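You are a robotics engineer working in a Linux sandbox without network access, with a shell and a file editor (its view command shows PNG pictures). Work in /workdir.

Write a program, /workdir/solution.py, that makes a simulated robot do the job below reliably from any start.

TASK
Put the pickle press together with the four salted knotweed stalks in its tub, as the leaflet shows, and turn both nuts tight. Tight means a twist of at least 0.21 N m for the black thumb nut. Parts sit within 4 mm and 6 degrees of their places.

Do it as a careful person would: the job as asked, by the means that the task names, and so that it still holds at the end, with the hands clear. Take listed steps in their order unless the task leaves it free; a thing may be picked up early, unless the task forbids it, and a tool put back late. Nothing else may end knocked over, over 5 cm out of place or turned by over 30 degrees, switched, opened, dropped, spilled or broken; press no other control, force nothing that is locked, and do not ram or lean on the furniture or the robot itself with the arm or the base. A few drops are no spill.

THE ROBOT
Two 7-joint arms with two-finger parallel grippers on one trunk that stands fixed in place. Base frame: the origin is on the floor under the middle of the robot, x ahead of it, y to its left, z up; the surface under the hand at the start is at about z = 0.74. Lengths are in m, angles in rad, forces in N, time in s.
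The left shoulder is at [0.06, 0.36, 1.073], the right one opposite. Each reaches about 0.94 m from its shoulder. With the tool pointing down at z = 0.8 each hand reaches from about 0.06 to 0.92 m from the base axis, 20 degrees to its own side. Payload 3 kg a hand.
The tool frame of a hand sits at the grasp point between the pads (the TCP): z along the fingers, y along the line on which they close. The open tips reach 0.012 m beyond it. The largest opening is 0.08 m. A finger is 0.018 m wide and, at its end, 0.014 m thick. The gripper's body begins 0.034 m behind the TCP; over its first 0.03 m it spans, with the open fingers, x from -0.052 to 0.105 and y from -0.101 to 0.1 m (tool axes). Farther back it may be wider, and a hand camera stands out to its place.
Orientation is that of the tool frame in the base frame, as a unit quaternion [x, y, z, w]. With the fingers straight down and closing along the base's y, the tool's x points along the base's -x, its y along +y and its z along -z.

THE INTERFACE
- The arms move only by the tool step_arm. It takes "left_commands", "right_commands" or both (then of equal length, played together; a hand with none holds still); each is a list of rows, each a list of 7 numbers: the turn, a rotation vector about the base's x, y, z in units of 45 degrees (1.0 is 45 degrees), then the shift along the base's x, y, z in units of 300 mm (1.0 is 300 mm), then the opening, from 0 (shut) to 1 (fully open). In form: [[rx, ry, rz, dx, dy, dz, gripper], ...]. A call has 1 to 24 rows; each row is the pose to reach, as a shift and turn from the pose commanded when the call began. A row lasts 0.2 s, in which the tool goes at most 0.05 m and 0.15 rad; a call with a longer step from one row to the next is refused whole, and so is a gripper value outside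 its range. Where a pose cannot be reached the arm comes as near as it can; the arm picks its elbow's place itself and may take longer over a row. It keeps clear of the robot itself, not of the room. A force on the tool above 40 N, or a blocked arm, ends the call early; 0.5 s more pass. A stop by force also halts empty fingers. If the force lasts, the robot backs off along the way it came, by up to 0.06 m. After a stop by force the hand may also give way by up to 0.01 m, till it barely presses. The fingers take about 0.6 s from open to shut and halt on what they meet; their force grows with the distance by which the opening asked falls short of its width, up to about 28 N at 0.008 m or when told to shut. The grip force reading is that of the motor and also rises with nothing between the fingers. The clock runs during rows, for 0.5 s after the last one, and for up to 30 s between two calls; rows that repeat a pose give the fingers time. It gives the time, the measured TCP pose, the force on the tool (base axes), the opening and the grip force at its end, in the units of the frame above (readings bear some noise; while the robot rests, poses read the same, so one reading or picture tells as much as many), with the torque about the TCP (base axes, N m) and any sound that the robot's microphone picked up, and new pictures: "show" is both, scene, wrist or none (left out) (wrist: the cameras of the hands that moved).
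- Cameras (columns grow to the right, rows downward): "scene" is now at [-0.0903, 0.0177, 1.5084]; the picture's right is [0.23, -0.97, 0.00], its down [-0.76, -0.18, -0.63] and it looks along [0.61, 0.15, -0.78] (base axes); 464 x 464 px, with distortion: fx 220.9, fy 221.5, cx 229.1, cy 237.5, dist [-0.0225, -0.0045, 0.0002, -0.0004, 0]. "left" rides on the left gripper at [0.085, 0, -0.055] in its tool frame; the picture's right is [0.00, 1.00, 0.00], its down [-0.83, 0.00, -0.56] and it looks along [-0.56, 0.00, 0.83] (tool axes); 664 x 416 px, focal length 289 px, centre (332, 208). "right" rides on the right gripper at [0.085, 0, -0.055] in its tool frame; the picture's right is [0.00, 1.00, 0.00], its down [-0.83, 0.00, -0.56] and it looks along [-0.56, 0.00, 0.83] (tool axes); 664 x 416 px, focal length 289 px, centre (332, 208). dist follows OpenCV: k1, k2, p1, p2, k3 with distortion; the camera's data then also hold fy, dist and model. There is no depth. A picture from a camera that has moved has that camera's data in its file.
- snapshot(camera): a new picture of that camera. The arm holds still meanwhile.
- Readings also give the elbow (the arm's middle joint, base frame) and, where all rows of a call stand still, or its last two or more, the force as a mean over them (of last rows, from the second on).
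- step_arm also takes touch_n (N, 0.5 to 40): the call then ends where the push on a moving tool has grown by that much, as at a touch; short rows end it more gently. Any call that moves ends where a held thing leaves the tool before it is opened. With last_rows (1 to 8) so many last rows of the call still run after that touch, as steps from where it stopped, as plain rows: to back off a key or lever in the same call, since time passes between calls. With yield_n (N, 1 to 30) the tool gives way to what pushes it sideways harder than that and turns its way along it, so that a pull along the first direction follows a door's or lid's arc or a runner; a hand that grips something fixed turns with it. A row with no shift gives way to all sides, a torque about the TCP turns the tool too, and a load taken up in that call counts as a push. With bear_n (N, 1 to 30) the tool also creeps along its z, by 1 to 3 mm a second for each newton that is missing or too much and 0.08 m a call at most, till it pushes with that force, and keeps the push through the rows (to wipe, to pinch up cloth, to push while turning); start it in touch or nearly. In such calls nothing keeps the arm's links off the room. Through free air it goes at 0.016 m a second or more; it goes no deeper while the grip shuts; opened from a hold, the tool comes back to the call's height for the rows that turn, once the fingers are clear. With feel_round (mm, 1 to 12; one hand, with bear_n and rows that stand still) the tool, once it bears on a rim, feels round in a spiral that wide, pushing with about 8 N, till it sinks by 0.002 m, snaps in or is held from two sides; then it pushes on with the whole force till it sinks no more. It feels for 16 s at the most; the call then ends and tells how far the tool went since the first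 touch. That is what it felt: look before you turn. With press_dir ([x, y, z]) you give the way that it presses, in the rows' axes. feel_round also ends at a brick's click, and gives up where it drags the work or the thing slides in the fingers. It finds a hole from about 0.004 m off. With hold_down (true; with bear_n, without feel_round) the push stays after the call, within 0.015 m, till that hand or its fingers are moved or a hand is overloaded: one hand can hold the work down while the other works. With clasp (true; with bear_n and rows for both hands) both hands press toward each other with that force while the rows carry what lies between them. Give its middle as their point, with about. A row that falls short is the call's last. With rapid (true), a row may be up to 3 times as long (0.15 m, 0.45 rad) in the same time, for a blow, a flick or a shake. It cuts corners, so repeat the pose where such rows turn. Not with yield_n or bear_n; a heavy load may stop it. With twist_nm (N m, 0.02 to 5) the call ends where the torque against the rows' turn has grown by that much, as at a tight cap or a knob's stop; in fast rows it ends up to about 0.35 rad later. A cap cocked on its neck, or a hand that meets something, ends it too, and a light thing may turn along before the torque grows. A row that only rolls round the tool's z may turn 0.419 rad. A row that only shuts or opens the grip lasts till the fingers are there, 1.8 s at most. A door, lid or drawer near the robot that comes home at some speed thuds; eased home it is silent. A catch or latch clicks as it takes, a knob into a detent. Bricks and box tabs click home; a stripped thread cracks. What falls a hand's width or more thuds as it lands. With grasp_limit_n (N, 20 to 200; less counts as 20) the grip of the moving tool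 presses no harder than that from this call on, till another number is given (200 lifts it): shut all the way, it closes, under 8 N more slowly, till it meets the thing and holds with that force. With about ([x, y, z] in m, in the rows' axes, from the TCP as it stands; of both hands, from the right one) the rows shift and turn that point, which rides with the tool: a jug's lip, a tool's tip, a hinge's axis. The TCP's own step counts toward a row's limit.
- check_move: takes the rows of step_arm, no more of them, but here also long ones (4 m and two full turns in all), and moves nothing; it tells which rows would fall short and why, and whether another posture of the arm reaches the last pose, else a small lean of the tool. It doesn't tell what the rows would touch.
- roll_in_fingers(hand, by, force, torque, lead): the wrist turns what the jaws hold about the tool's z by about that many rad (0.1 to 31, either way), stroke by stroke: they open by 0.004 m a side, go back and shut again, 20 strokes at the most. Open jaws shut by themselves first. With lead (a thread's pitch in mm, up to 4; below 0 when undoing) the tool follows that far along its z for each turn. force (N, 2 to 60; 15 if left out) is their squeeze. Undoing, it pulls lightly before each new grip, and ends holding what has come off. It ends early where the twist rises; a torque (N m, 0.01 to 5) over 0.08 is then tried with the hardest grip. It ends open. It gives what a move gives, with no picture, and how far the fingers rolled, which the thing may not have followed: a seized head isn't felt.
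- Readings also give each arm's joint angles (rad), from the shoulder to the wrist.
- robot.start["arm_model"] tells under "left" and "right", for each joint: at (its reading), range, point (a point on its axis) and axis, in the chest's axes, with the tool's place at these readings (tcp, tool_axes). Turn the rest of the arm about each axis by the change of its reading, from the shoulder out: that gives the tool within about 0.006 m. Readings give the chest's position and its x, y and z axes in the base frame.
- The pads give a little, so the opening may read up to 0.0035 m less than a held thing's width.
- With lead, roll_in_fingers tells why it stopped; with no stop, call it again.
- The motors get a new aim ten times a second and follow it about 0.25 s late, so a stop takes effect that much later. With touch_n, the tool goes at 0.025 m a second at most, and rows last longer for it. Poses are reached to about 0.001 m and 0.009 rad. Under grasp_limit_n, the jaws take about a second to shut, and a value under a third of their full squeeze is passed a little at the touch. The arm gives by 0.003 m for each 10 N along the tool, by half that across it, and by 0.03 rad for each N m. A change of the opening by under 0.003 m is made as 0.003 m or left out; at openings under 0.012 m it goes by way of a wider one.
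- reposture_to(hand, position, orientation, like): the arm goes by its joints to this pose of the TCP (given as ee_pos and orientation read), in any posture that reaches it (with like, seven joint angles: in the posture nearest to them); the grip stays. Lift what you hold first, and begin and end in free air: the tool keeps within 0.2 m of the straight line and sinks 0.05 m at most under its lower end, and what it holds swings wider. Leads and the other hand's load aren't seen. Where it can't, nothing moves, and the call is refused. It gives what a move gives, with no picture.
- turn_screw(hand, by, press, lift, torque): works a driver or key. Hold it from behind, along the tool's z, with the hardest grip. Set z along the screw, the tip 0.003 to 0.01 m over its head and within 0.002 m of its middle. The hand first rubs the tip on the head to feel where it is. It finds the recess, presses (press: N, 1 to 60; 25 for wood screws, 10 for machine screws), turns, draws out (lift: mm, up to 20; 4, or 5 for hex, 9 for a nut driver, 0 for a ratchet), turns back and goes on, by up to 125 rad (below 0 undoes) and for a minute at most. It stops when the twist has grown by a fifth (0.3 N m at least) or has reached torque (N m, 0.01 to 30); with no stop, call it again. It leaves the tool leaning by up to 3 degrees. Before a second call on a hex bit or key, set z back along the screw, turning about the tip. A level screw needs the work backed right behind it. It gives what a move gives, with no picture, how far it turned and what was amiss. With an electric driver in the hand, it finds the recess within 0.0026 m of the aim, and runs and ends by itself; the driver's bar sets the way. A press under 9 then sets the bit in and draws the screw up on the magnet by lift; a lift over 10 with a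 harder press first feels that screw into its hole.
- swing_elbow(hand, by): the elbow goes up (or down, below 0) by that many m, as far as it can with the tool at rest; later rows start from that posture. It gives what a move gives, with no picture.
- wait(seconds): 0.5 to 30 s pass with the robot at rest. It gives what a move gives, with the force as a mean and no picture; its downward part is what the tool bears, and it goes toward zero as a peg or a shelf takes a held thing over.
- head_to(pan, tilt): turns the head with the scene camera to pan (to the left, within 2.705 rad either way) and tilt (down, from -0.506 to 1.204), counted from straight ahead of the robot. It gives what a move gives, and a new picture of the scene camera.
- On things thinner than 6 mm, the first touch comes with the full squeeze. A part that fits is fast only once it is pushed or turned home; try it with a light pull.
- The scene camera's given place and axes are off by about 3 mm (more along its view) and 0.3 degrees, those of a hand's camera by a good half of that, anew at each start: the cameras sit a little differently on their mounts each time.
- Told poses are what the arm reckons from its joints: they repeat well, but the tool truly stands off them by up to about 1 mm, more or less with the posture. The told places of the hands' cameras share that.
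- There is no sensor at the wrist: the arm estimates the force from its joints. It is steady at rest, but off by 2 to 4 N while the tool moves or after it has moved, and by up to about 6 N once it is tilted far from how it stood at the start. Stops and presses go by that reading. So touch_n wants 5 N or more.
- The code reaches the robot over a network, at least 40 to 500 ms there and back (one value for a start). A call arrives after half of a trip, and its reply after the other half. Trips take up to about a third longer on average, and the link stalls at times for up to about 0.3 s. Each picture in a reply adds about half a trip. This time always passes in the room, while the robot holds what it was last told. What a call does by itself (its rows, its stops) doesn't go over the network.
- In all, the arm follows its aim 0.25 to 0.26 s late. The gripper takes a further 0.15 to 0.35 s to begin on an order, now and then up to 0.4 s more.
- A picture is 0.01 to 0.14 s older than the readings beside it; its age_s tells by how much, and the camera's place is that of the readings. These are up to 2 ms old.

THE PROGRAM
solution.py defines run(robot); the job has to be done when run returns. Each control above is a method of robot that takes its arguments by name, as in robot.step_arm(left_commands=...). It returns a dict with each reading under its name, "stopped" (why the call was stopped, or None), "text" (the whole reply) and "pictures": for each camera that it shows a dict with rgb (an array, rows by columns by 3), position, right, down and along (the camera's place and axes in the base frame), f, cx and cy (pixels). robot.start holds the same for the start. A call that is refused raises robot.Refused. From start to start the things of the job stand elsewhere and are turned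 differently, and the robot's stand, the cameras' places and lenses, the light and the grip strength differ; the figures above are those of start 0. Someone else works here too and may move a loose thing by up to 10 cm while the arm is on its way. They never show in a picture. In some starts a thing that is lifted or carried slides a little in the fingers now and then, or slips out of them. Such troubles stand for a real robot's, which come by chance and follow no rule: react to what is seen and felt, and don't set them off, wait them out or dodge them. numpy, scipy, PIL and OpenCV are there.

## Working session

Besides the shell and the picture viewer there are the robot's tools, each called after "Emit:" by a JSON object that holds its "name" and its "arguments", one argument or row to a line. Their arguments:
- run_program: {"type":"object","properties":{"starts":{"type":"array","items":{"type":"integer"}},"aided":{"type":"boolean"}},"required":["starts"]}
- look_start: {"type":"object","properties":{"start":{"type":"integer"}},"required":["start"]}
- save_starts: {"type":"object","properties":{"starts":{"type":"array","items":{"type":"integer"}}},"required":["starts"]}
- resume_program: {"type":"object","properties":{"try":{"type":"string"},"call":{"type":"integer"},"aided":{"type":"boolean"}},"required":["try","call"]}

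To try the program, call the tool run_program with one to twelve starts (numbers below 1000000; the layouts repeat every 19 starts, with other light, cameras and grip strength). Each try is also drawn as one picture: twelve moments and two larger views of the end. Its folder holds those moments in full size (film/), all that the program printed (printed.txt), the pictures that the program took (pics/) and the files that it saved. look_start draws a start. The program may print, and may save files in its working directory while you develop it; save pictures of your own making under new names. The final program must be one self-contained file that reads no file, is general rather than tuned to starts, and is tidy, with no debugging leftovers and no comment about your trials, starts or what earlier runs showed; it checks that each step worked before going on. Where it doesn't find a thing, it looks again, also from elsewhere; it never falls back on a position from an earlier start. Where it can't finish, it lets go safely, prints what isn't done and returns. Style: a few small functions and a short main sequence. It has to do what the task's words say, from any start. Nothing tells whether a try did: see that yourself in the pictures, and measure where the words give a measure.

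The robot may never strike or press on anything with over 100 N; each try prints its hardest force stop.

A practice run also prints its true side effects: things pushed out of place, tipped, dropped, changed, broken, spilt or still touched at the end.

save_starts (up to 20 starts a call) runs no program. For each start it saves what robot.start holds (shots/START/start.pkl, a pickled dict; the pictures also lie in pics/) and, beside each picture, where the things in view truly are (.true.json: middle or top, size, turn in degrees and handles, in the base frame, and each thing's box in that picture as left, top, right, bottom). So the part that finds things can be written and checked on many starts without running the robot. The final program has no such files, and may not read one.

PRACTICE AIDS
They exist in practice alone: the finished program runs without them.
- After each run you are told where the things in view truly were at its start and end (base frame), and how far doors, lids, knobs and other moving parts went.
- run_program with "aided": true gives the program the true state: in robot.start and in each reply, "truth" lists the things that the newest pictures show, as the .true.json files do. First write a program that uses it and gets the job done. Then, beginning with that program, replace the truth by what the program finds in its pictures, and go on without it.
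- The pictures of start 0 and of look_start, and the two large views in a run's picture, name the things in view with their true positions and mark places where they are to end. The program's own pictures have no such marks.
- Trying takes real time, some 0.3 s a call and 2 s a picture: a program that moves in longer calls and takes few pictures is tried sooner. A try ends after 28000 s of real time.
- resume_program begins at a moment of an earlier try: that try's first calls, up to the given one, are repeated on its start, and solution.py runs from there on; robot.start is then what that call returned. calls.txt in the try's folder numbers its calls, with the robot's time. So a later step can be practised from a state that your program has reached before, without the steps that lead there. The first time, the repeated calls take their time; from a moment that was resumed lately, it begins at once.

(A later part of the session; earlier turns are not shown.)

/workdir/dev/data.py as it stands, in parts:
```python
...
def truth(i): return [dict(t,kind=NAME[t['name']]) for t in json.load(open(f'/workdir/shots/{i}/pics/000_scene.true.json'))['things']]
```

```bash
cd /workdir; cat src/c_vision.py; cat dev/build.py dev/data.py dev/draw.py dev/t_det.py
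```

```text
# ---------------------------------------------------------------- seeing

MOUNT = shift(0.085, 0, -0.055) @ turn(-np.arctan2(85, 125) * Y) @ turn(90 * DEG * Z)
CELL = 3 * MM


@dataclass(eq=False)
class Thing:
    model: Model
    pose: np.ndarray
    spread: np.ndarray                 # covariance of its shift and turn, in the base's axes
    match: float = 0.0                 # the share of its edges that the pictures showed

    @property
    def solids(self):
        return self.model.solids.at(self.pose)


def spread_of(shifts, turns, axes=np.eye(4)):
    """A covariance from deviations in mm and degrees, along the axes of a pose."""
    deviations = np.r_[np.ones(3) * shifts * MM, np.ones(3) * turns * DEG]
    rotate = np.kron(np.eye(2), axes[:3, :3])
    return rotate @ np.diag(deviations ** 2) @ rotate.T


def sample(image, pixels):
    flat = pixels.reshape(-1, pixels.shape[-2], 2).astype(np.float32)
    out = cv2.remap(image, flat, None, cv2.INTER_LINEAR, borderMode=cv2.BORDER_REPLICATE)
    return out.reshape(pixels.shape[:-1] + image.shape[2:])


def balanced(rgb):
    """Redness, yellowness and lightness, measured from the prevailing grey of the table."""
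    log = np.log(cv2.GaussianBlur(rgb, (0, 0), 1.0) + 4)
    colour = log @ np.array([[1, 0, 1 / 3], [-1.55, 1, 1 / 3], [0.55, -1, 1 / 3]], np.float32)
    some = colour[::4, ::4].reshape(-1, 3)
    grey = np.array([0, 0.03, np.percentile(some[:, 2], 65)])
    for width in (0.12, 0.08, 0.06, 0.05, 0.05):
        weight = np.exp(-0.5 * (((some - grey) / (0.6 * width, width, 0.4)) ** 2).sum(1))
        grey = weight @ some / weight.sum()
    return np.moveaxis(colour - grey.astype(np.float32), -1, 0)


class View:
    """A picture of a hand camera that truly sits at `mount` on its tool."""

    def __init__(self, picture, opening, mount):
        told = shift(*picture["position"])
        told[:3, :3] = Rotation.from_matrix(np.array([picture[k] for k in ("right", "down", "along")]).T).as_matrix()
        self.tool = told @ inv(MOUNT)
        self.pose = self.tool @ mount
        self.eye = self.pose[:3, 3]
        self.focus, self.centre = picture["f"], np.array([picture["cx"], picture["cy"]]) - 0.5
        self.fingers = fingers(opening).at(self.tool)
        rgb = np.asarray(picture["rgb"], np.float32)
        self.shape = np.array(rgb.shape[1::-1])
        self.colour = balanced(rgb)
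        self.image = cv2.GaussianBlur(rgb, (0, 0), 0.7)

    def project(self, points):
        local = (points - self.eye) @ self.pose[:3, :3]
        return self.centre + self.focus * local[..., :2] / np.maximum(local[..., 2:], 1e-3)

    def holds(self, pixels, margin=4):
        return ((pixels > margin) & (pixels < self.shape - margin)).all(-1)

    def free(self, solids):
        """A mask of the pixels that neither the fingers nor these boxes cover."""
        mask = np.ones(self.shape[::-1], np.float32)
        corners = np.array(list(itertools.product((-1, 1), repeat=3)))
        covers = union(self.fingers, *solids)
        for pose, half in zip(covers.pose, covers.half):
            pixels = self.project(apply(pose, corners * (half + 1.5 * MM)))
            cv2.fillConvexPoly(mask, cv2.convexHull(np.clip(pixels, -2e4, 2e4).astype(np.int32)), 0)
        return mask

    def contrast(self, points, directions, reach):
        """How sharply the colour changes across each edge sample, at half pixels to either side."""
        pixels = self.project(points)
        along = unit(self.project(points + 0.1 * MM * directions) - pixels)
        across = along[:, ::-1] * (1, -1)
        steps = np.arange(-reach - 1, reach + 1.1, 0.5)
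        spots = pixels[:, None] + steps[:, None] * across[:, None] + np.arange(-2, 3)[:, None, None, None] * along[:, None]
        profile = sample(self.image, spots).mean(0)
        change = (profile[:, 2:] - profile[:, :-2]) / (profile.mean((1, 2), keepdims=True) + 20)
        light = change.mean(2)
        return across, steps[1:-1], np.sqrt(light ** 2 + 4 * ((change - light[..., None]) ** 2).sum(2))


def visible_edges(model, pose, view, others):
    """The model's edge samples, in its own frame, that this view should show."""
    eye = apply(inv(pose), view.eye) / MM
    edges = [model.edges]
    for x, radius, bottom, top in model.tubes:
        toward = np.arctan2(eye[1], eye[0] - x)
        for a in toward + np.array([-1, 1]) * np.arccos(min(1, radius / np.hypot(eye[0] - x, eye[1]))):
            at = x + radius * np.cos(a), radius * np.sin(a)
            edges.append(line((*at, bottom), (*at, top), 16))
    edges = np.vstack(edges)
    world = carried(pose, edges)
    sight = unit(world[:, :3] - view.eye)
    keep = view.holds(view.project(world[:, :3])) & (np.abs((sight * world[:, 3:]).sum(1)) < 0.95)
    if keep.any():
        covers = union(view.fingers, *others, *([] if model.clear else [model.solids.at(pose)]))
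        keep[keep] = covers.entry(view.eye, world[keep, :3]) >= 1
    return edges[keep]


def strongest(view, edges, reach):
    """For each edge sample: the way across it, and the offset and strength of the likeliest edge there."""
    across, steps, change = view.contrast(edges[:, :3], edges[:, 3:], reach)
    peak = (change[:, 1:-1] >= change[:, :-2]) & (change[:, 1:-1] > change[:, 2:])
    merit = peak * np.sqrt(change[:, 1:-1]) * np.exp(-(steps[1:-1] / reach) ** 2)
    best = merit.argmax(1) + 1
    a, b, c = (change[np.arange(len(best)), best + k] for k in (-1, 0, 1))
    offset = steps[best] + 0.25 * np.clip((a - c) / np.minimum(a - 2 * b + c, -1e-9), -1, 1)
    return across, offset, peak.any(1) * ramp(b, 0.01, 0.04)


def pull(thing, pose, view, edges, reach):
    """What one view tells of the pose: normal equations, eased for the view's own errors."""
    world = carried(pose, edges)
    points = world[:, :3]
    across, offset, strength = strongest(view, world, reach)
    nudged = view.project(points + 1e-5 * np.eye(3)[:, None]) - view.project(points)
    slope = (nudged * across).sum(2).T / 1e-5
    slope = np.hstack([slope, np.cross(points - pose[:3, 3], slope)])
    weighted = slope.T * strength / (1 + (offset / (0.3 * reach)) ** 2) ** 2
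    sight = pose[:3, 3] - view.eye
    blur = 0.25 * MM / thing.model.size
    error = spread_of(0.15 + 2 * np.linalg.norm(sight), blur / DEG)
    error[:3, :3] += blur ** 2 * np.outer(sight, sight)
    ease = np.linalg.inv(np.eye(6) + weighted @ slope @ error)
    return ease @ weighted @ slope, ease @ weighted @ offset


def coarse(thing, seen):
    """The pose within the thing's spread whose edges lie best on those of the views."""
    tables = []
    for view, edges in seen:
        world = carried(thing.pose, edges)
        across, steps, change = view.contrast(world[:, :3], world[:, 3:], 30)
        merit = cv2.GaussianBlur(np.sqrt(np.minimum(change, 0.2)), (13, 1), 2.0)
        tables.append((view, world[:, :3], across, merit))
    random = np.random.default_rng(0)
    root = np.linalg.cholesky(thing.spread + 1e-12 * np.eye(6))
    kept = np.zeros((1, 6))
    for width, keep in ((1.2, 12), (0.5, 8), (0.25, 4), (0.12, 1)):
        tried = np.vstack([kept, kept[random.integers(len(kept), size=300)] + width * random.normal(size=(300, 6))])
        change = tried @ root.T
        turns = Rotation.from_rotvec(change[:, 3:]).as_matrix().transpose(0, 2, 1)
        merits = []
        for view, points, across, merit in tables:
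            shifted = (points - thing.pose[:3, 3]) @ turns + thing.pose[:3, 3] + change[:, None, :3]
            offset = ((view.project(shifted) - view.project(points)) * across).sum(2)
            merits.append(merit[np.arange(len(points)), np.clip(np.rint(2 * offset) + 61, 0, 122).astype(int)])
        kept = tried[np.argsort(0.002 * (tried ** 2).sum(1) - np.hstack(merits).mean(1))[:keep]]
    change = root @ kept[0]
    return moved(thing.pose, change[:3], change[3:])


def fit(thing, views, others):
    """The thing with its pose drawn onto the edges in the views, as far as its spread allows."""
    def seen_from(pose):
        pairs = [(view, visible_edges(thing.model, pose, view, others)) for view in views]
        return [(view, edges) for view, edges in pairs if len(edges) >= 12]

    seen = seen_from(thing.pose)
    pose = coarse(thing, seen) if seen else thing.pose
    seen = seen_from(pose)
    if not seen:
        return replace(thing, match=0.0)
    trust = np.linalg.inv(thing.spread)
    for reach in (5, 4, 3, 3, 2.5, 2.5):
        pulls = [pull(thing, pose, view, edges, reach) for view, edges in seen]
        strayed = np.r_[pose[:3, 3] - thing.pose[:3, 3], rotvec(thing.pose, pose)]
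        spread = np.linalg.inv(trust + sum(p[0] for p in pulls))
        change = spread @ (sum(p[1] for p in pulls) - trust @ strayed)
        pose = moved(pose, change[:3], change[3:])
    found = [strongest(view, carried(pose, edges), 3) for view, edges in seen]
    match = np.concatenate([strength / (1 + (offset / 1.2) ** 2) for _, offset, strength in found]).mean()
    return Thing(thing.model, pose, (spread + spread.T) / 2, match)


def best_fit(thing, views, others):
    """Like fit, but a nut's lobes may stand anywhere."""
    if thing.model is not NUT:
        return fit(thing, views, others)
    spread = thing.spread + spread_of(0, (0, 0, 10), thing.pose)
    tries = [Thing(NUT, thing.pose @ turn(a * DEG * Z), spread) for a in (0, -20, 20)]
    return max((fit(t, views, others) for t in tries), key=lambda t: t.match)


def spots(model, views, masked, level, area):
    """Where, and turned how, the model's colour patterns show in the views: the best first."""
    xs, ys = (np.arange(low - 0.2, high + 0.2, CELL) for low, high in area)
    cells = np.stack(np.meshgrid(xs, ys, [level], indexing="ij"), -1)[:, :, 0]
    cues = [(view, np.dstack([model.cue(*view.colour) * free, free]))
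            for view in views for free in [np.pad(view.free(masked)[2:-2, 2:-2], 2)]]

    @lru_cache(None)
    def plan(z):
        total = sum(sample(cue, view.project(cells + z * Z)) for view, cue in cues)
        return np.dstack([total[..., 0] / np.maximum(total[..., 1], 0.5), np.minimum(total[..., 1], 1)])

    rim = int(0.2 / CELL)
    found = []
    for rank, (stance, marks, turns) in enumerate(model.stances):
        scores = []
        for yaw in turns:
            sums = np.zeros((2, len(xs) - 2 * rim, len(ys) - 2 * rim, 2), np.float32)
            for (x, y, z), weight in zip(apply(turn(yaw * Z), marks[:, :3]), marks[:, 3]):
                i, j = np.clip(np.rint(np.array([x, y]) / CELL).astype(int) + rim, 0, 2 * rim)
                sums[int(weight < 0)] += np.float32(abs(weight)) * plan(round(z, 3))[i:i + sums.shape[1], j:j + sums.shape[2]]
            means = sums[..., 0] / np.maximum(sums[..., 1], 0.01)
            scores.append((means[0] - means[1]) * ramp(sums[..., 1].min(0), 0.3, 0.8))
        scores = np.array(scores)
        best = scores.max(0)
        for i, j in np.argwhere((best == cv2.dilate(best, np.ones((9, 9)))) & (best > 0.2)):
            where = shift(*cells[i + rim, j + rim]) @ turn(turns[scores[:, i, j].argmax()] * Z)
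            found.append((np.tanh(1.5 * best[i, j]) * 0.92 ** rank, where @ stance))
    return sorted(found, key=lambda spot: -spot[0])


FLAT = (BOARD, TRAY, BASE, LEAFLET)
TABLETOP = box((0, 1500), both(1500), (-200, 0)).at(shift(z=TABLE))


def resting(model, pose, things):
    """The thing at this spot as it would rest on whatever is known to lie under it."""
    points = apply(pose, model.solids.skin(0.3 * model.size))
    foot = points[:, 2].min()
    points = points[points[:, 2] < foot + 12 * MM] * (1, 1, 0) + (TABLE + 0.03) * Z
    points += 3 * MM * unit((points - pose[:3, 3]) * (1, 1, 0))
    slabs = [t.solids.first() for t in things if t.model in FLAT[:3] and model not in FLAT]
    tops = points[:, 2] - 0.1 * union(TABLETOP, *slabs).entry(points, points - 0.1 * Z) + 0.25 * MM
    level = np.ptp(tops) < 2 * MM
    lifted = moved(pose, (0.5 * (tops.max() + tops.mean()) - foot) * Z)
    wide, tilt = 4 + 60 * model.size, 0.5 if level else 6
    return Thing(model, lifted, spread_of((wide, wide, 0.6 if level else 5), (tilt, tilt, 5)))


def overlap(a, b):
    """Whether two things would reach well into one another."""
    core = replace(a.solids, half=np.maximum(a.solids.half - 4 * MM, 1e-4))
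    return b.solids.distance(core.skin(0.3 * a.model.size)).min() < 0


def detect(model, views, things, count, area, level=TABLE + 4 * MM):
    """Up to so many further things of this model that the views show, the surest first."""
    masked = [t.solids for t in things if t.model is LEAFLET]
    others = [t.solids for t in things if not t.model.clear]
    alike = [t for t in things if t.model.cue is model.cue]
    guesses = ((score, resting(model, pose, things)) for score, pose in spots(model, views, masked, level, area))
    guesses = ((score, guess) for score, guess in guesses if not any(overlap(guess, t) for t in alike))
    fitted = []
    for score, guess in itertools.islice(guesses, count * len(model.stances) + 3):
        thing = best_fit(guess, views, others)
        fitted.append((thing.match * score, thing))
    found = []
    for merit, thing in sorted(fitted, key=lambda pair: -pair[0]):
        thing.merit = merit
        if not any(overlap(thing, other) for other in alike + found):
            found.append(thing)
    return found


def calibrate(pictures):
    """Where a hand's camera truly sits, from how it sees the open fingers."""
    view = View({**pictures[0], "rgb": np.mean([p["rgb"] for p in pictures], 0)}, 1.0, MOUNT)
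    pads = fit(Thing(PADS, view.tool, spread_of(2, 0.15)), [view], [])
    return inv(pads.pose) @ view.pose, pads.match
import glob
def source(upto='z'): return ''.join(open(f).read() for f in sorted(glob.glob('/workdir/src/*.py')) if f.split('/')[-1][0]<=upto)
if __name__=='__main__':
    s=source(); open('/workdir/solution.py','w').write(s); print(len(s.split('\n')),'lines')
import json,glob,cv2,numpy as np
NAME={'press base':'base','pickle tub':'tub','drain grid':'grid','pressing plate':'plate','salted knotweed stalk':'stalk','press bar':'bar','bamboo sleeve':'sleeve','black thumb nut':'nut','pickle press leaflet':'leaflet','pickling board':'board','fittings board':'tray'}
def pic(f):
    j=json.load(open(f[:-4]+'.json')); j['rgb']=cv2.imread(f)[:,:,::-1].copy(); return j
def rundir(i): return f'/workdir/runs/{"007" if i<12 else "008"}_start{i}'
def truth(i): return [dict(t,kind=NAME[t['name']]) for t in json.load(open(f'/workdir/shots/{i}/pics/000_scene.true.json'))['things']]
import cv2,numpy as np
def overlay(G,view,thing,others=(),size=380,pad=25,gain=1.25,dots=True):
    e=G['visible_edges'](thing.model,thing.pose,view,list(others)); allp=view.project(G['apply'](thing.pose,thing.model.edges[:,:3]))
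    lo=np.clip(allp.min(0)-pad,0,view.shape-20); hi=np.clip(allp.max(0)+pad,20,view.shape); c=(lo+hi)/2; r=max(hi-lo)/2; s=size/2/r
    M=np.array([[-s,0,size/2+s*c[0]],[0,-s,size/2+s*c[1]]]); im=cv2.warpAffine(np.clip(view.image[:,:,::-1]*gain,0,255).astype(np.uint8),M,(size,size),flags=cv2.INTER_CUBIC)
    if len(e) and dots:
        w=G['carried'](thing.pose,e); a,off,st=G['strongest'](view,w,3); p=view.project(w[:,:3])@M[:,:2].T+M[:,2]
        for q,o,t in zip(p,off,st): cv2.circle(im,(int(q[0]*4+.5),int(q[1]*4+.5)),5,(0,255,0) if t>.5 and abs(o)<1 else (0,255,255) if t>.5 else (0,0,255),-1,cv2.LINE_AA,2)
    cv2.putText(im,f'{thing.model.name} {thing.match:.2f}',(3,14),0,.5,(255,255,0),1)
    return im
def sheet(ims,cols,f='/workdir/v/s0.png'):
    ims=list(ims)
    while len(ims)%cols: ims.append(np.zeros_like(ims[0]))
    cv2.imwrite(f,np.vstack([np.hstack(ims[r:r+cols]) for r in range(0,len(ims),cols)]))
import sys,time,pickle; sys.path[:0]=['dev','.']
from data import *; from build import source
exec(source('c'))
M=dict(leaflet=LEAFLET,board=BOARD,tray=TRAY,base=BASE,plate=PLATE,bar=BAR,grid=GRID,tub=TUB,stalk=STALK,nut=NUT,sleeve=SLEEVE)
CZ=dict(leaflet=(0,96.5,133),board=(0,0,9),tray=(0,0,13),base=(0,0,58),plate=(0,0,18),bar=(0,0,8),grid=(0,0,9.5),tub=(0,0,22.5),stalk=(0,0,0),sleeve=(0,0,0),nut=(0,0,8.5))
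E=[]; ST={k:[] for k in M}
for i in (map(int,sys.argv[1:]) if len(sys.argv)>1 else range(19)):
    P={h:[pic(f'{rundir(i)}/pics/{n}_{h}.png') for n in('000','001','002')] for h in('left','right')}
    t0=time.time(); mounts={h:calibrate(P[h])[0] for h in P}; E+=[(inv(MOUNT)@m)[:3,3]*1e3 for m in mounts.values()]
    views=[View(p,.08,mounts[h]) for h in P for p in P[h]]
    tr=truth(i); things=[]; o=[]
    for k,m in M.items():
        T=[t for t in tr if t['kind']==k]; n=len(T)
        F=detect(m,views,things,n,((.2,.9),(-.6,.6))); things+=F[:n]
        for f in F[:n]:
            c=apply(f.pose,np.array(CZ[k])*MM); j=int(np.argmin([np.linalg.norm(c-t['centre']) for t in T])); t=T[j]; e=(c-t['centre'])*1e3
            ax=f.pose[:3,2] if k=='stalk' else f.pose[:3,0]; dy=wrap(np.arctan2(ax[1],ax[0])/DEG-t['yaw'],60 if k=='nut' else 180)*(k!='sleeve')
            if k=='nut': dy=wrap(dy-30,60)
            tilt=angle(f.pose[:3,2],Z)/DEG; tilt=abs(90-tilt) if k=='stalk' else tilt
            ST[k].append([*e,dy,f.match,f.merit,F[n].merit if len(F)>n else 0])
            if np.linalg.norm(e)>3 or abs(dy)>3 or (k!='stalk' and abs(tilt-t['tilt'])>3): o.append(f"{k} e{e.round(0)} yaw{dy:.0f} tilt{tilt:.0f}/{t['tilt']} m{f.match:.2f}/{f.merit:.2f}")
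        if len(F)<n: o.append(k+' MISS')
    print(i,f'{time.time()-t0:.1f}s',' | '.join(o))
    pickle.dump(([(t.model.name,t.pose,t.spread) for t in things],mounts),open(f'dev/world{i}.pkl','wb'))
print(np.mean(E,0))
for k,s in ST.items():
    s=np.array(s); print(k,'med',np.median(s[:,:4],0).round(1),'mad',np.median(np.abs(s[:,:4]-np.median(s[:,:4],0)),0).round(1),'match',np.percentile(s[:,4],[0,50,100]).round(2),'merit',np.percentile(s[:,5],[0,10,50]).round(2),'false',np.percentile(s[:,6],[50,90,100]).round(2))
```

```bash
cd /workdir; cat solution.py
```

```text
import numpy as np, cv2, pickle
from scipy.spatial.transform import Rotation as Rot
CAM_P=np.array([0.085,0,-0.055])
_a=np.array([-0.5619,0,0.8271]); _a/=np.linalg.norm(_a)
CAM_R=np.array([[0,1,0],np.cross(_a,[0,1,0]),_a]).T
def Rz(a): return Rot.from_rotvec([0,0,a]).as_matrix()
def Ry(a): return Rot.from_rotvec([0,a,0]).as_matrix()
def Rx(a): return Rot.from_rotvec([a,0,0]).as_matrix()
DOWN=np.diag([-1.,1,-1])
def down(yaw,pitch=0): return Rz(yaw)@Ry(-pitch)@DOWN
class Rob:
    def __init__(s,robot):
        s.r=robot; s.last=robot.start; s.g={h:min(1,robot.start[h+'_gripper_width']/0.08) for h in('left','right')}; s.n=0
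    def pose(s,h): return np.array(s.last[h+'_ee_pos']),Rot.from_quat(s.last[h+'_orientation']).as_matrix()
    def move(s,h,p=None,R=None,g=None,v=0.045,w=0.14,hold=0,**k):
        p0,R0=s.pose(h)
        p=p0 if p is None else np.array(p,float); R=R0 if R is None else R
        if g is not None: s.g[h]=g
        d=p-p0; rv=Rot.from_matrix(R@R0.T).as_rotvec()
        n=max(1,int(np.ceil(max(np.linalg.norm(d)/v,np.linalg.norm(rv)/w))))
        i=0
        while i<n:
            m=min(24-hold,n-i)
            rows=[list(rv*(j+1)/n/(np.pi/4))+list(d*(j+1)/n/0.3)+[s.g[h]] for j in range(m)]
            i+=m
            if i>=n: rows+=[rows[-1]]*hold
            s.last=s.r.step_arm(**{h+'_commands':[[float(x) for x in r] for r in rows]},**k)
            if s.last['stopped']: print('STOP',s.last['stopped']); break
        p1,R1=s.pose(h); e=np.linalg.norm(p1-p)
        if e>0.003: print('short',h,p.round(3),p1.round(3),s.last['text'][-300:])
        return s.last
    def cam_to(s,h,c,yaw,tilt):
        R=down(yaw,tilt-np.radians(34.2)); s.move(h,np.array(c)-R@CAM_P,R)
    def snap(s,h,name=None):
        r=s.r.snapshot(camera=h); p=r['pictures'][h]
        s.n+=1
        pickle.dump({'pic':p,'truth':r.get('truth'),'rd':{k:v for k,v in r.items() if k!='pictures'}},open(f'snap_{s.n:03d}_{name or h}.pkl','wb'))
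        return r
def run(robot):
    b=Rob(robot); rad=np.radians
    def both(L,Rr):
        rows={}; n=1; D={}
        for h,(c,yaw,tilt) in(('left',L),('right',Rr)):
            R=down(rad(yaw),rad(tilt-34.2)); p=np.array(c)-R@CAM_P; p0,R0=b.pose(h); D[h]=(Rot.from_matrix(R@R0.T).as_rotvec(),p-p0)
            n=max(n,int(np.ceil(max(np.linalg.norm(D[h][0])/.14,np.linalg.norm(D[h][1])/.045))))
        for h,(rv,d) in D.items(): rows[h+'_commands']=[[float(x) for x in list(rv*min(1,(j+1)/n)/(np.pi/4))+list(d*min(1,(j+1)/n)/.3)+[1]] for j in range(n+1)]
        b.last=robot.step_arm(show='wrist',**rows)
        if b.last['stopped']: print(b.last['stopped'])
    both(([.52,.28,1.11],0,15),([.52,-.22,1.11],0,15))
    both(([.36,.28,1.06],0,5),([.36,-.22,1.06],0,5))
    both(([.40,.40,1.06],-45,22),([.40,-.34,1.06],45,22))
    if abs(robot.start['left_ee_pos'][0]-.5832)<2e-4:
        log=open('log.txt','w',buffering=1)
        both(([.40,.30,1.06],0,34.2),([.40,-.50,1.06],0,34.2))
        p0,R0=b.pose('left')
        def row(p,R): return [float(x) for x in list(Rot.from_matrix(R@R0.T).as_rotvec()/(np.pi/4))+list((np.array(p)-p0)/.3)+[1]]
        for xy in((.25,.32),(.28,.32),(.32,.32),(.36,.32),(.28,.47),(.25,.1),(.24,-.05),(.3,-.2),(.78,.4),(.7,-.2)):
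            for pitch in(15,0,-15,-30):
                for yaw in(0,-90):
                    R=Ry(-rad(pitch))@down(rad(yaw))
                    r=robot.check_move(left_commands=[row([*xy,z],R) for z in(.95,.90,.85,.80,.76)])
                    print(xy,pitch,yaw,r['text'][:260],file=log)
        print({k:v for k,v in r.items()},file=log)
        t=robot.wait(seconds=.5)['t']
        r=robot.reposture_to(hand='left',position=[.4,.45,1.0],orientation=[0,1,0,0],like=robot.start['left_joint angles']); print(r['t']-t,r['text'],file=log); t=r['t']
        r=robot.reposture_to(hand='left',position=[.28,.32,.9],orientation=[0,1,0,0]); print(r['t']-t,r['text'],file=log); t=r['t']
        log.close()
```

```bash
cd /workdir; python3 - <<'E'
import sys; sys.path[:0]=['dev','.']
from data import *
for i in range(19):
    tr=truth(i)
    print(i,' | '.join(f"{t['kind']}({t['centre'][0]:.2f},{t['centre'][1]:.2f},{(t['centre'][2]-.74)*1e3:.0f},y{t['yaw']:.0f}"+(f",t{t['tilt']:.0f})" if t['tilt']>1 else ')') for t in tr))
E
ls runs; ls runs/004_start0 runs/004_start0/pics | head -120
```

```text
0 base(0.46,-0.00,58,y-5) | tub(0.49,0.35,31,y-88) | grid(0.36,0.35,18,y-88) | plate(0.35,0.18,27,y163) | stalk(0.44,0.20,17,y-88,t5) | stalk(0.47,0.20,17,y-88,t5) | stalk(0.54,0.14,17,y-147,t8) | stalk(0.60,0.26,8,y93) | bar(0.47,-0.26,17,y-5) | sleeve(0.51,-0.11,10,y10,t90) | sleeve(0.46,-0.17,40,y-70) | nut(0.41,-0.18,17,y90) | nut(0.29,-0.04,8,y-18) | leaflet(0.72,-0.01,133,y-86) | board(0.43,0.28,9,y-88) | tray(0.43,-0.21,13,y-90)
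1 base(0.37,-0.03,58,y160) | tub(0.45,0.32,31,y-88) | grid(0.29,0.31,18,y-111) | plate(0.29,0.14,27,y15) | stalk(0.40,0.16,17,y-88,t5) | stalk(0.54,0.02,8,y64) | stalk(0.46,0.17,17,y-88,t5) | stalk(0.60,0.20,9,y94,t155) | bar(0.39,-0.29,17,y0) | sleeve(0.54,-0.15,31,y-143) | sleeve(0.43,-0.24,40,y-118) | nut(0.38,-0.24,17,y107) | nut(0.24,-0.23,8,y-179) | board(0.38,0.24,9,y-88) | leaflet(0.70,-0.01,133,y-94) | tray(0.39,-0.26,13,y-90)
2 base(0.40,0.01,58,y-84) | tub(0.44,0.38,31,y-91) | grid(0.30,0.42,18,y51) | plate(0.31,0.25,27,y83) | stalk(0.52,0.02,8,y108) | stalk(0.53,0.16,8,y93) | stalk(0.44,0.23,17,y-91,t5) | stalk(0.56,0.29,8,y-89) | bar(0.40,-0.25,17,y6) | sleeve(0.39,-0.34,31,y-164) | sleeve(0.41,-0.20,40,y-141) | nut(0.34,-0.18,17,y-61) | nut(0.25,-0.17,12,y155,t51) | leaflet(0.69,-0.00,133,y-81) | tray(0.40,-0.22,13,y-84) | board(0.38,0.31,9,y-91)
3 base(0.42,-0.01,58,y-94) | tub(0.45,0.36,31,y-90) | grid(0.29,0.36,18,y-177) | plate(0.30,0.19,27,y-44) | stalk(0.55,0.39,8,y-88) | stalk(0.43,0.21,17,y-90,t5) | stalk(0.54,0.02,8,y70) | stalk(0.57,0.23,8,y140) | bar(0.38,-0.25,17,y2) | sleeve(0.54,-0.19,31,y-130) | sleeve(0.41,-0.18,40,y-88) | nut(0.36,-0.18,17,y176) | nut(0.25,-0.10,8,y78) | leaflet(0.70,-0.05,133,y-82) | board(0.39,0.28,9,y-90) | tray(0.38,-0.21,13,y-88)
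4 base(0.37,-0.04,58,y53) | tub(0.42,0.34,31,y105) | grid(0.28,0.32,18,y110) | plate(0.32,0.18,27,y-87) | stalk(0.56,0.31,8,y-148) | stalk(0.42,0.18,17,y-87,t5) | stalk(0.45,0.18,17,y-87,t5) | stalk(0.54,-0.06,8,y-117) | bar(0.36,-0.29,17,y-169) | sleeve(0.47,-0.36,31,y-104) | sleeve(0.42,-0.23,40,y-90) | nut(0.35,-0.23,17,y90) | nut(0.24,-0.21,8,y13) | tray(0.39,-0.26,13,y-90) | leaflet(0.71,-0.07,133,y-98) | board(0.38,0.26,9,y-87)
5 base(0.40,-0.01,58,y-89) | tub(0.44,0.38,31,y-90) | grid(0.30,0.47,17,y109,t6) | plate(0.28,0.23,27,y139) | stalk(0.39,0.23,17,y-90,t5) | stalk(0.48,0.11,8,y174,t53) | stalk(0.45,0.23,17,y-90,t5) | stalk(0.56,0.27,8,y-133) | bar(0.39,-0.24,17,y0) | sleeve(0.54,-0.07,31,y26) | sleeve(0.42,-0.18,40,y-90) | nut(0.35,-0.18,17,y90) | nut(0.28,-0.07,8,y100) | board(0.38,0.30,9,y-90) | leaflet(0.68,-0.04,133,y-90) | tray(0.39,-0.21,13,y-90)
6 base(0.47,-0.04,58,y-12) | tub(0.55,0.36,31,y-90) | grid(0.39,0.36,18,y-168) | plate(0.38,0.24,27,y3) | stalk(0.64,0.05,8,y-46) | stalk(0.70,0.38,8,y135) | stalk(0.51,0.11,14,y-124,t8) | stalk(0.68,0.20,9,y64,t103) | bar(0.48,-0.24,17,y0) | sleeve(0.54,-0.33,31,y-9) | sleeve(0.50,-0.16,40,y-95) | nut(0.46,-0.18,17,y90) | nut(0.35,0.09,8,y-2) | leaflet(0.81,0.04,133,y-92) | tray(0.48,-0.21,13,y-90) | board(0.48,0.28,9,y-90)
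7 base(0.44,-0.00,58,y-177) | tub(0.49,0.36,31,y-90) | grid(0.37,0.37,18,y92) | plate(0.34,0.22,27,y159) | stalk(0.58,0.25,8,y96) | stalk(0.47,0.21,17,y-90,t5) | stalk(0.49,0.21,17,y-90,t5) | stalk(0.59,0.10,8,y-137,t62) | bar(0.43,-0.24,17,y0) | sleeve(0.59,-0.30,31,y41) | sleeve(0.47,-0.18,40,y-90) | nut(0.41,-0.18,17,y90) | nut(0.36,-0.11,8,y64) | board(0.42,0.28,9,y-90) | tray(0.43,-0.21,13,y-90) | leaflet(0.73,-0.00,133,y-85)
8 base(0.51,-0.00,58,y-88) | tub(0.65,0.36,28,y-178,t5) | grid(0.38,0.45,18,y99) | plate(0.40,0.28,27,y-90) | stalk(0.50,0.23,17,y-87,t5) | stalk(0.61,0.17,17,y0,t8) | stalk(0.56,0.23,17,y-87,t5) | stalk(0.52,0.38,17,y166,t8) | bar(0.52,-0.26,17,y172) | sleeve(0.64,-0.13,31,y-85) | sleeve(0.52,-0.19,40,y-86) | nut(0.45,-0.20,17,y94) | nut(0.37,-0.09,8,y160) | tray(0.48,-0.22,13,y-86) | board(0.49,0.30,9,y-87) | leaflet(0.82,-0.02,133,y-79)
9 base(0.46,-0.01,58,y-90) | tub(0.50,0.36,31,y-90) | grid(0.35,0.35,18,y-31) | plate(0.37,0.21,27,y-90) | stalk(0.61,0.36,8,y66) | stalk(0.48,0.21,17,y-90,t5) | stalk(0.63,0.29,9,y-50,t133) | stalk(0.58,0.06,8,y-29) | bar(0.43,-0.24,17,y-2) | sleeve(0.59,-0.12,31,y98) | sleeve(0.46,-0.19,40,y-54) | nut(0.40,-0.17,17,y88) | nut(0.34,0.04,8,y-166) | board(0.43,0.28,9,y-90) | leaflet(0.74,-0.03,133,y-89) | tray(0.43,-0.20,13,y-92)
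10 base(0.36,-0.10,58,y-170) | tub(0.54,0.24,28,y-172,t5) | grid(0.34,0.38,16,y165,t6) | plate(0.29,0.16,27,y119) | stalk(0.49,-0.21,8,y-1) | stalk(0.41,0.13,17,y-91,t5) | stalk(0.55,0.03,8,y-75) | stalk(0.37,0.00,8,y144,t8) | bar(0.39,-0.34,17,y-4) | sleeve(0.55,-0.36,10,y-92,t90) | sleeve(0.43,-0.28,40,y-94) | nut(0.36,-0.27,17,y86) | nut(0.31,-0.29,17,y106) | tray(0.39,-0.31,13,y-94) | board(0.37,0.20,9,y-91) | leaflet(0.71,-0.10,133,y-94)
11 base(0.56,-0.01,58,y177) | tub(0.65,0.39,31,y-114) | grid(0.47,0.37,18,y22) | plate(0.47,0.17,27,y-115) | stalk(0.58,0.23,17,y-87,t5) | stalk(0.60,0.23,17,y-87,t5) | stalk(0.68,0.25,17,y-134,t8) | stalk(0.68,0.14,13,y71,t13) | bar(0.53,-0.23,17,y3) | sleeve(0.65,-0.17,40,y170) | sleeve(0.56,-0.17,40,y-87) | nut(0.52,-0.18,17,y-91) | nut(0.46,-0.17,17,y40) | tray(0.53,-0.20,13,y-87) | board(0.56,0.31,9,y-87) | leaflet(0.84,0.01,133,y-95)
12 base(0.40,0.00,58,y-89) | tub(0.47,0.36,31,y99) | grid(0.32,0.33,18,y-33) | plate(0.31,0.20,27,y0) | stalk(0.40,0.21,17,y-90,t5) | stalk(0.55,0.09,8,y-92) | stalk(0.45,0.21,17,y-90,t5) | stalk(0.61,0.20,9,y72,t38) | bar(0.38,-0.25,17,y6) | sleeve(0.49,-0.36,31,y128) | sleeve(0.41,-0.18,40,y-84) | nut(0.33,-0.17,17,y-40) | nut(0.27,-0.09,8,y-102) | leaflet(0.71,-0.02,133,y-88) | tray(0.38,-0.22,13,y-84) | board(0.39,0.28,9,y-90)
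13 base(0.39,-0.06,58,y-95) | tub(0.61,0.34,22,y118) | grid(0.30,0.34,18,y-66) | plate(0.30,0.18,27,y-167) | stalk(0.40,0.16,17,y-90,t5) | stalk(0.43,0.16,17,y-90,t5) | stalk(0.45,0.16,17,y-90,t5) | stalk(0.55,0.18,8,y-109) | bar(0.39,-0.29,17,y0) | sleeve(0.50,-0.11,31,y-61) | sleeve(0.42,-0.23,40,y-90) | nut(0.35,-0.21,17,y135) | nut(0.27,-0.14,8,y-173) | leaflet(0.72,-0.07,133,y-97) | tray(0.39,-0.26,13,y-90) | board(0.39,0.23,9,y-90)
14 base(0.55,-0.10,58,y-98) | tub(0.78,0.28,22,y132) | grid(0.51,0.33,18,y113) | plate(0.45,0.12,27,y-33) | stalk(0.55,0.11,17,y-90,t5) | stalk(0.58,0.11,17,y-90,t5) | stalk(0.72,0.10,9,y-125,t68) | stalk(0.67,-0.02,8,y-46) | bar(0.54,-0.36,17,y7) | sleeve(0.69,-0.28,10,y-83,t90) | sleeve(0.57,-0.29,40,y-83) | nut(0.50,-0.30,17,y97) | nut(0.41,-0.04,8,y10) | tray(0.54,-0.32,13,y-83) | board(0.54,0.18,9,y-90) | leaflet(0.83,-0.11,133,y-89)
15 base(0.37,-0.11,58,y171) | tub(0.53,0.29,30,y-82,t8) | grid(0.39,0.33,18,y-179) | plate(0.30,0.18,27,y14) | stalk(0.43,0.13,17,y-80,t5) | stalk(0.46,0.14,17,y-80,t5) | stalk(0.49,0.14,17,y-80,t5) | stalk(0.51,0.15,17,y-80,t5) | bar(0.39,-0.34,17,y0) | sleeve(0.54,-0.13,31,y-153) | sleeve(0.40,-0.29,40,y-40) | nut(0.34,-0.27,17,y0) | nut(0.34,-0.44,8,y-50) | tray(0.39,-0.31,13,y-90) | leaflet(0.69,-0.14,133,y-91) | board(0.40,0.20,9,y-80)
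16 base(0.45,-0.11,58,y-83) | tub(0.50,0.26,31,y-90) | grid(0.37,0.26,18,y-90) | plate(0.36,0.08,27,y9) | stalk(0.45,0.11,17,y-90,t5) | stalk(0.59,0.07,8,y-110) | stalk(0.61,0.21,8,y146) | stalk(0.59,-0.16,8,y-76) | bar(0.43,-0.35,17,y-179) | sleeve(0.59,-0.24,31,y151) | sleeve(0.47,-0.28,40,y-89) | nut(0.41,-0.30,17,y63) | nut(0.33,-0.15,8,y48) | tray(0.43,-0.31,13,y-89) | leaflet(0.75,-0.12,133,y-82) | board(0.43,0.18,9,y-90)
17 base(0.46,-0.12,58,y-90) | tub(0.51,0.30,31,y180) | grid(0.34,0.28,18,y-138) | plate(0.35,0.12,27,y75) | stalk(0.57,-0.04,8,y-65) | stalk(0.48,0.11,17,y-90,t5) | stalk(0.57,0.15,16,y-172,t11) | stalk(0.60,0.21,8,y34) | bar(0.43,-0.34,17,y0) | sleeve(0.58,-0.12,31,y29) | sleeve(0.47,-0.28,40,y-90) | nut(0.42,-0.29,17,y-85) | nut(0.33,-0.16,8,y-85) | tray(0.43,-0.31,13,y-90) | leaflet(0.76,-0.10,133,y-98) | board(0.43,0.18,9,y-90)
18 base(0.54,-0.06,58,y-92) | tub(0.69,0.32,29,y155,t5) | grid(0.47,0.40,17,y172,t9) | plate(0.45,0.17,27,y12) | stalk(0.55,0.16,17,y-91,t6) | stalk(0.58,0.16,17,y-91,t6) | stalk(0.72,0.17,9,y-75,t100) | stalk(0.69,0.12,9,y-91,t129) | bar(0.54,-0.29,17,y3) | sleeve(0.65,-0.12,31,y-68) | sleeve(0.57,-0.22,40,y-87) | nut(0.49,-0.22,17,y78) | nut(0.42,-0.02,8,y155) | board(0.54,0.24,9,y-91) | tray(0.54,-0.25,13,y-87) | leaflet(0.84,-0.06,133,y-91)
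002_start0
003_start0
004_start0
005_start0
006_start0
007_start0
007_start1
007_start10
007_start11
007_start2
007_start3
007_start4
007_start5
007_start6
007_start7
007_start8
007_start9
008_start12
008_start13
008_start14
008_start15
008_start16
008_start17
008_start18
runs/004_start0:
calls.txt
film
film.png
pics
printed.txt
snap_001_left.pkl
snap_002_left.pkl
snap_003_left.pkl
snap_004_left.pkl
snap_005_left.pkl
snap_006_left.pkl
snap_007_left.pkl
snap_008_left.pkl
snap_009_left.pkl
snap_010_left.pkl
snap_011_left.pkl
snap_012_left.pkl
snap_013_left.pkl
snap_014_left.pkl
snap_015_left.pkl
snap_016_left.pkl
snap_017_left.pkl
snap_018_left.pkl
snap_019_left.pkl
snap_020_left.pkl
snap_021_left.pkl
snap_022_left.pkl
snap_023_left.pkl
snap_024_left.pkl
snap_025_left.pkl
snap_026_left.pkl
snap_027_left.pkl
snap_028_left.pkl
snap_029_right.pkl
snap_030_right.pkl
snap_031_right.pkl
snap_032_right.pkl
snap_033_right.pkl
snap_034_right.pkl
snap_035_right.pkl
snap_036_right.pkl
snap_037_right.pkl
snap_038_right.pkl
snap_039_right.pkl
snap_040_right.pkl
snap_041_right.pkl
solution.py

runs/004_start0/pics:
000_left.json
000_left.png
000_right.json
000_right.png
000_scene.json
000_scene.png
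005_left.json
005_left.png
012_left.json
012_left.png
017_left.json
017_left.png
022_left.json
022_left.png
027_left.json
027_left.png
034_left.json
034_left.png
039_left.json
039_left.png
044_left.json
044_left.png
049_left.json
049_left.png
056_left.json
056_left.png
061_left.json
061_left.png
066_left.json
066_left.png
071_left.json
071_left.png
078_left.json
078_left.png
083_left.json
083_left.png
088_left.json
088_left.png
093_left.json
093_left.png
100_left.json
100_left.png
105_left.json
105_left.png
109_left.json
109_left.png
114_left.json
114_left.png
121_left.json
121_left.png
126_left.json
126_left.png
130_left.json
130_left.png
135_left.json
135_left.png
142_left.json
142_left.png
146_left.json
146_left.png
151_left.json
151_left.png
157_right.json
157_right.png
163_right.json
163_right.png
168_right.json
168_right.png
173_right.json
173_right.png
```

View /workdir/start0/pics/000_scene.png

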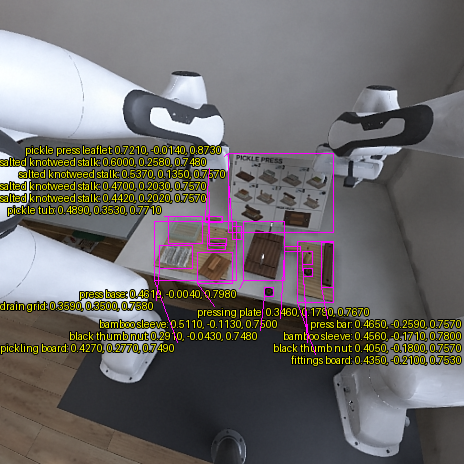

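```bash
cd /workdir; sed -n '/^def run/,$p' runs/004_start0/solution.py; cat mont.py; python3 - <<'E'
import cv2,numpy as np,glob
fs=sorted(glob.glob('/workdir/runs/004_start0/pics/*.png'))
fs=[f for f in fs if '000_' not in f]
sel=[fs[i] for i in (0,1,2,3,5,6,7,9,10,11,24,25,26,27,29,30,31,33,34,35,36,37,38,39) if i<len(fs)]
ims=[]
for f in sel:
    im=cv2.resize(cv2.imread(f)[::-1,::-1],(332,208),interpolation=cv2.INTER_AREA); cv2.putText(im,f.split('/')[-1][:-4],(3,14),0,.5,(0,255,255),1); ims.append(im)
while len(ims)%4: ims.append(ims[0]*0)
cv2.imwrite('v/s0.png',np.vstack([np.hstack(ims[r:r+4]) for r in range(0,len(ims),4)]))
print(len(fs))
E
```

```text
def run(robot):
    b=Rob(robot); rad=np.radians
    B=np.array([0.4618,-0.0031,0]); by=rad(-4.5)
    def at(x,y,z): return B+Rz(by)@[x,y,z]
    def info(h,tag):
        l=b.last; print(tag,l['t'],l[h+'_ee_pos'],l[h+'_orientation'],'F',l[h+'_wrist_force'],'w',l[h+'_gripper_width'],l[h+'_gripper_force'],l['stopped'],{k:v for k,v in l.items() if not k.startswith(('left_','right_','chest','head','t','pic','stopped','left joints','right joints'))})
    def tr(name):
        print('   ',[(t['centre'],t['yaw'],t['tilt']) for t in b.tr if name in t['name']])
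    def snap(h): b.tr=b.snap(h)['truth']
    def pick(h,p,yaw,op,name):
        p=np.array(p); R=down(rad(yaw))
        b.move(h,[p[0],p[1],0.93],R,g=op); b.move(h,p+[0,0,0.05],R); snap(h); b.move(h,p+[0,0,0.015],R); b.move(h,p,R,touch_n=6); info(h,'down '+name)
        b.move(h,g=0,hold=1); info(h,'shut'); b.move(h,p+[0,0,0.02],R,v=0.01); b.move(h,[p[0],p[1],0.95],R); snap(h); info(h,'up')
    def place(h,p,yaw,op,name,hov=0.03):
        R=down(rad(yaw)); b.move(h,[p[0],p[1],0.95],R); b.move(h,p+[0,0,hov],R); b.move(h,p+[0,0,hov],R); info(h,'hover %s'%(p+[0,0,hov]).round(4)); snap(h)
        b.move(h,p,R,touch_n=6); info(h,'placed '+name)
        if op is None: return
        b.move(h,g=op,hold=1); b.move(h,b.pose(h)[0]+[0,0,0.08]); snap(h); tr(name); b.move(h,[p[0],p[1],0.95],R)
    b.move('right',[0.4,-0.4,1.05])
    h='left'
    pick(h,[0.488+0.0487,0.354,0.787],-88.5,0.4,'tub'); place(h,at(0,0.0487,0.797-0.001),-4.5,0.3,'tub',0.02)
    pick(h,[0.3587+0.03,0.3496+0.0008,0.749+0.007+0.012],1.6,0.15,'grid'); place(h,at(0,-0.03,0.7615+0.019-0.002),-94.5,0.15,'grid',0.055)
    for p,yaw,x in[([0.4423,0.2022,0.7573],1.6,0.039),([0.4702,0.203,0.7573],1.6,0.013),([0.6003,0.2584,0.7483],2.8,-0.013),([0.537,0.135,0.757],-57,-0.039)]:
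        pick(h,np.array(p)+[0,0,0.012],yaw,1,'stalk'); place(h,at(x,0,0.804+0.013),-4.5,1,'stalk',0.015)
    pick(h,[0.3464,0.1795,0.749+0.032],-16.9,0.6,'plate'); place(h,at(0,0,0.7825+0.032-0.002),-4.5,0.5,'plate',0.035)
    b.move('left',[0.4,0.4,1.05])
    h='right'
    pick(h,[0.4566,-0.1703,0.8125],0,0.5,'sleeve'); place(h,at(-0.083,0,0.825),-4.5,0.4,'sleeve',0.11)
    pick(h,[0.4657,-0.2582,0.765],-4.84,0.6,'bar'); place(h,at(0,0,0.834),-4.5,0.6,'bar',0.06)
    pick(h,[0.4056,-0.1793,0.767],0,0.55,'nut'); place(h,at(-0.083,0,0.868),-4.5,None,'nut',0.03)
    for i in range(2):
        b.last=robot.roll_in_fingers(hand=h,by=6.28,lead=1.25,force=15,torque=0.25); info(h,'roll'); print(b.last['text'][:0]); snap(h); tr('nut')
import sys,cv2,numpy as np
# mont.py out scale cols flip files...
out,sc,cols,flip=sys.argv[1],float(sys.argv[2]),int(sys.argv[3]),int(sys.argv[4])
ims=[]
for f in sys.argv[5:]:
    im=cv2.imread(f)
    if flip: im=im[::-1,::-1]
    im=cv2.resize(im,None,fx=sc,fy=sc,interpolation=cv2.INTER_CUBIC if sc>1 else cv2.INTER_AREA)
    cv2.putText(im,f.split('/')[-1][:-4],(3,14),0,0.5,(0,255,255),1); ims.append(im)
H=max(i.shape[0] for i in ims); W=max(i.shape[1] for i in ims)
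ims=[cv2.copyMakeBorder(i,0,H-i.shape[0],0,W-i.shape[1],0) for i in ims]
while len(ims)%cols: ims.append(np.zeros_like(ims[0]))
cv2.imwrite(out,np.vstack([np.hstack(ims[r:r+cols]) for r in range(0,len(ims),cols)]))
41
```

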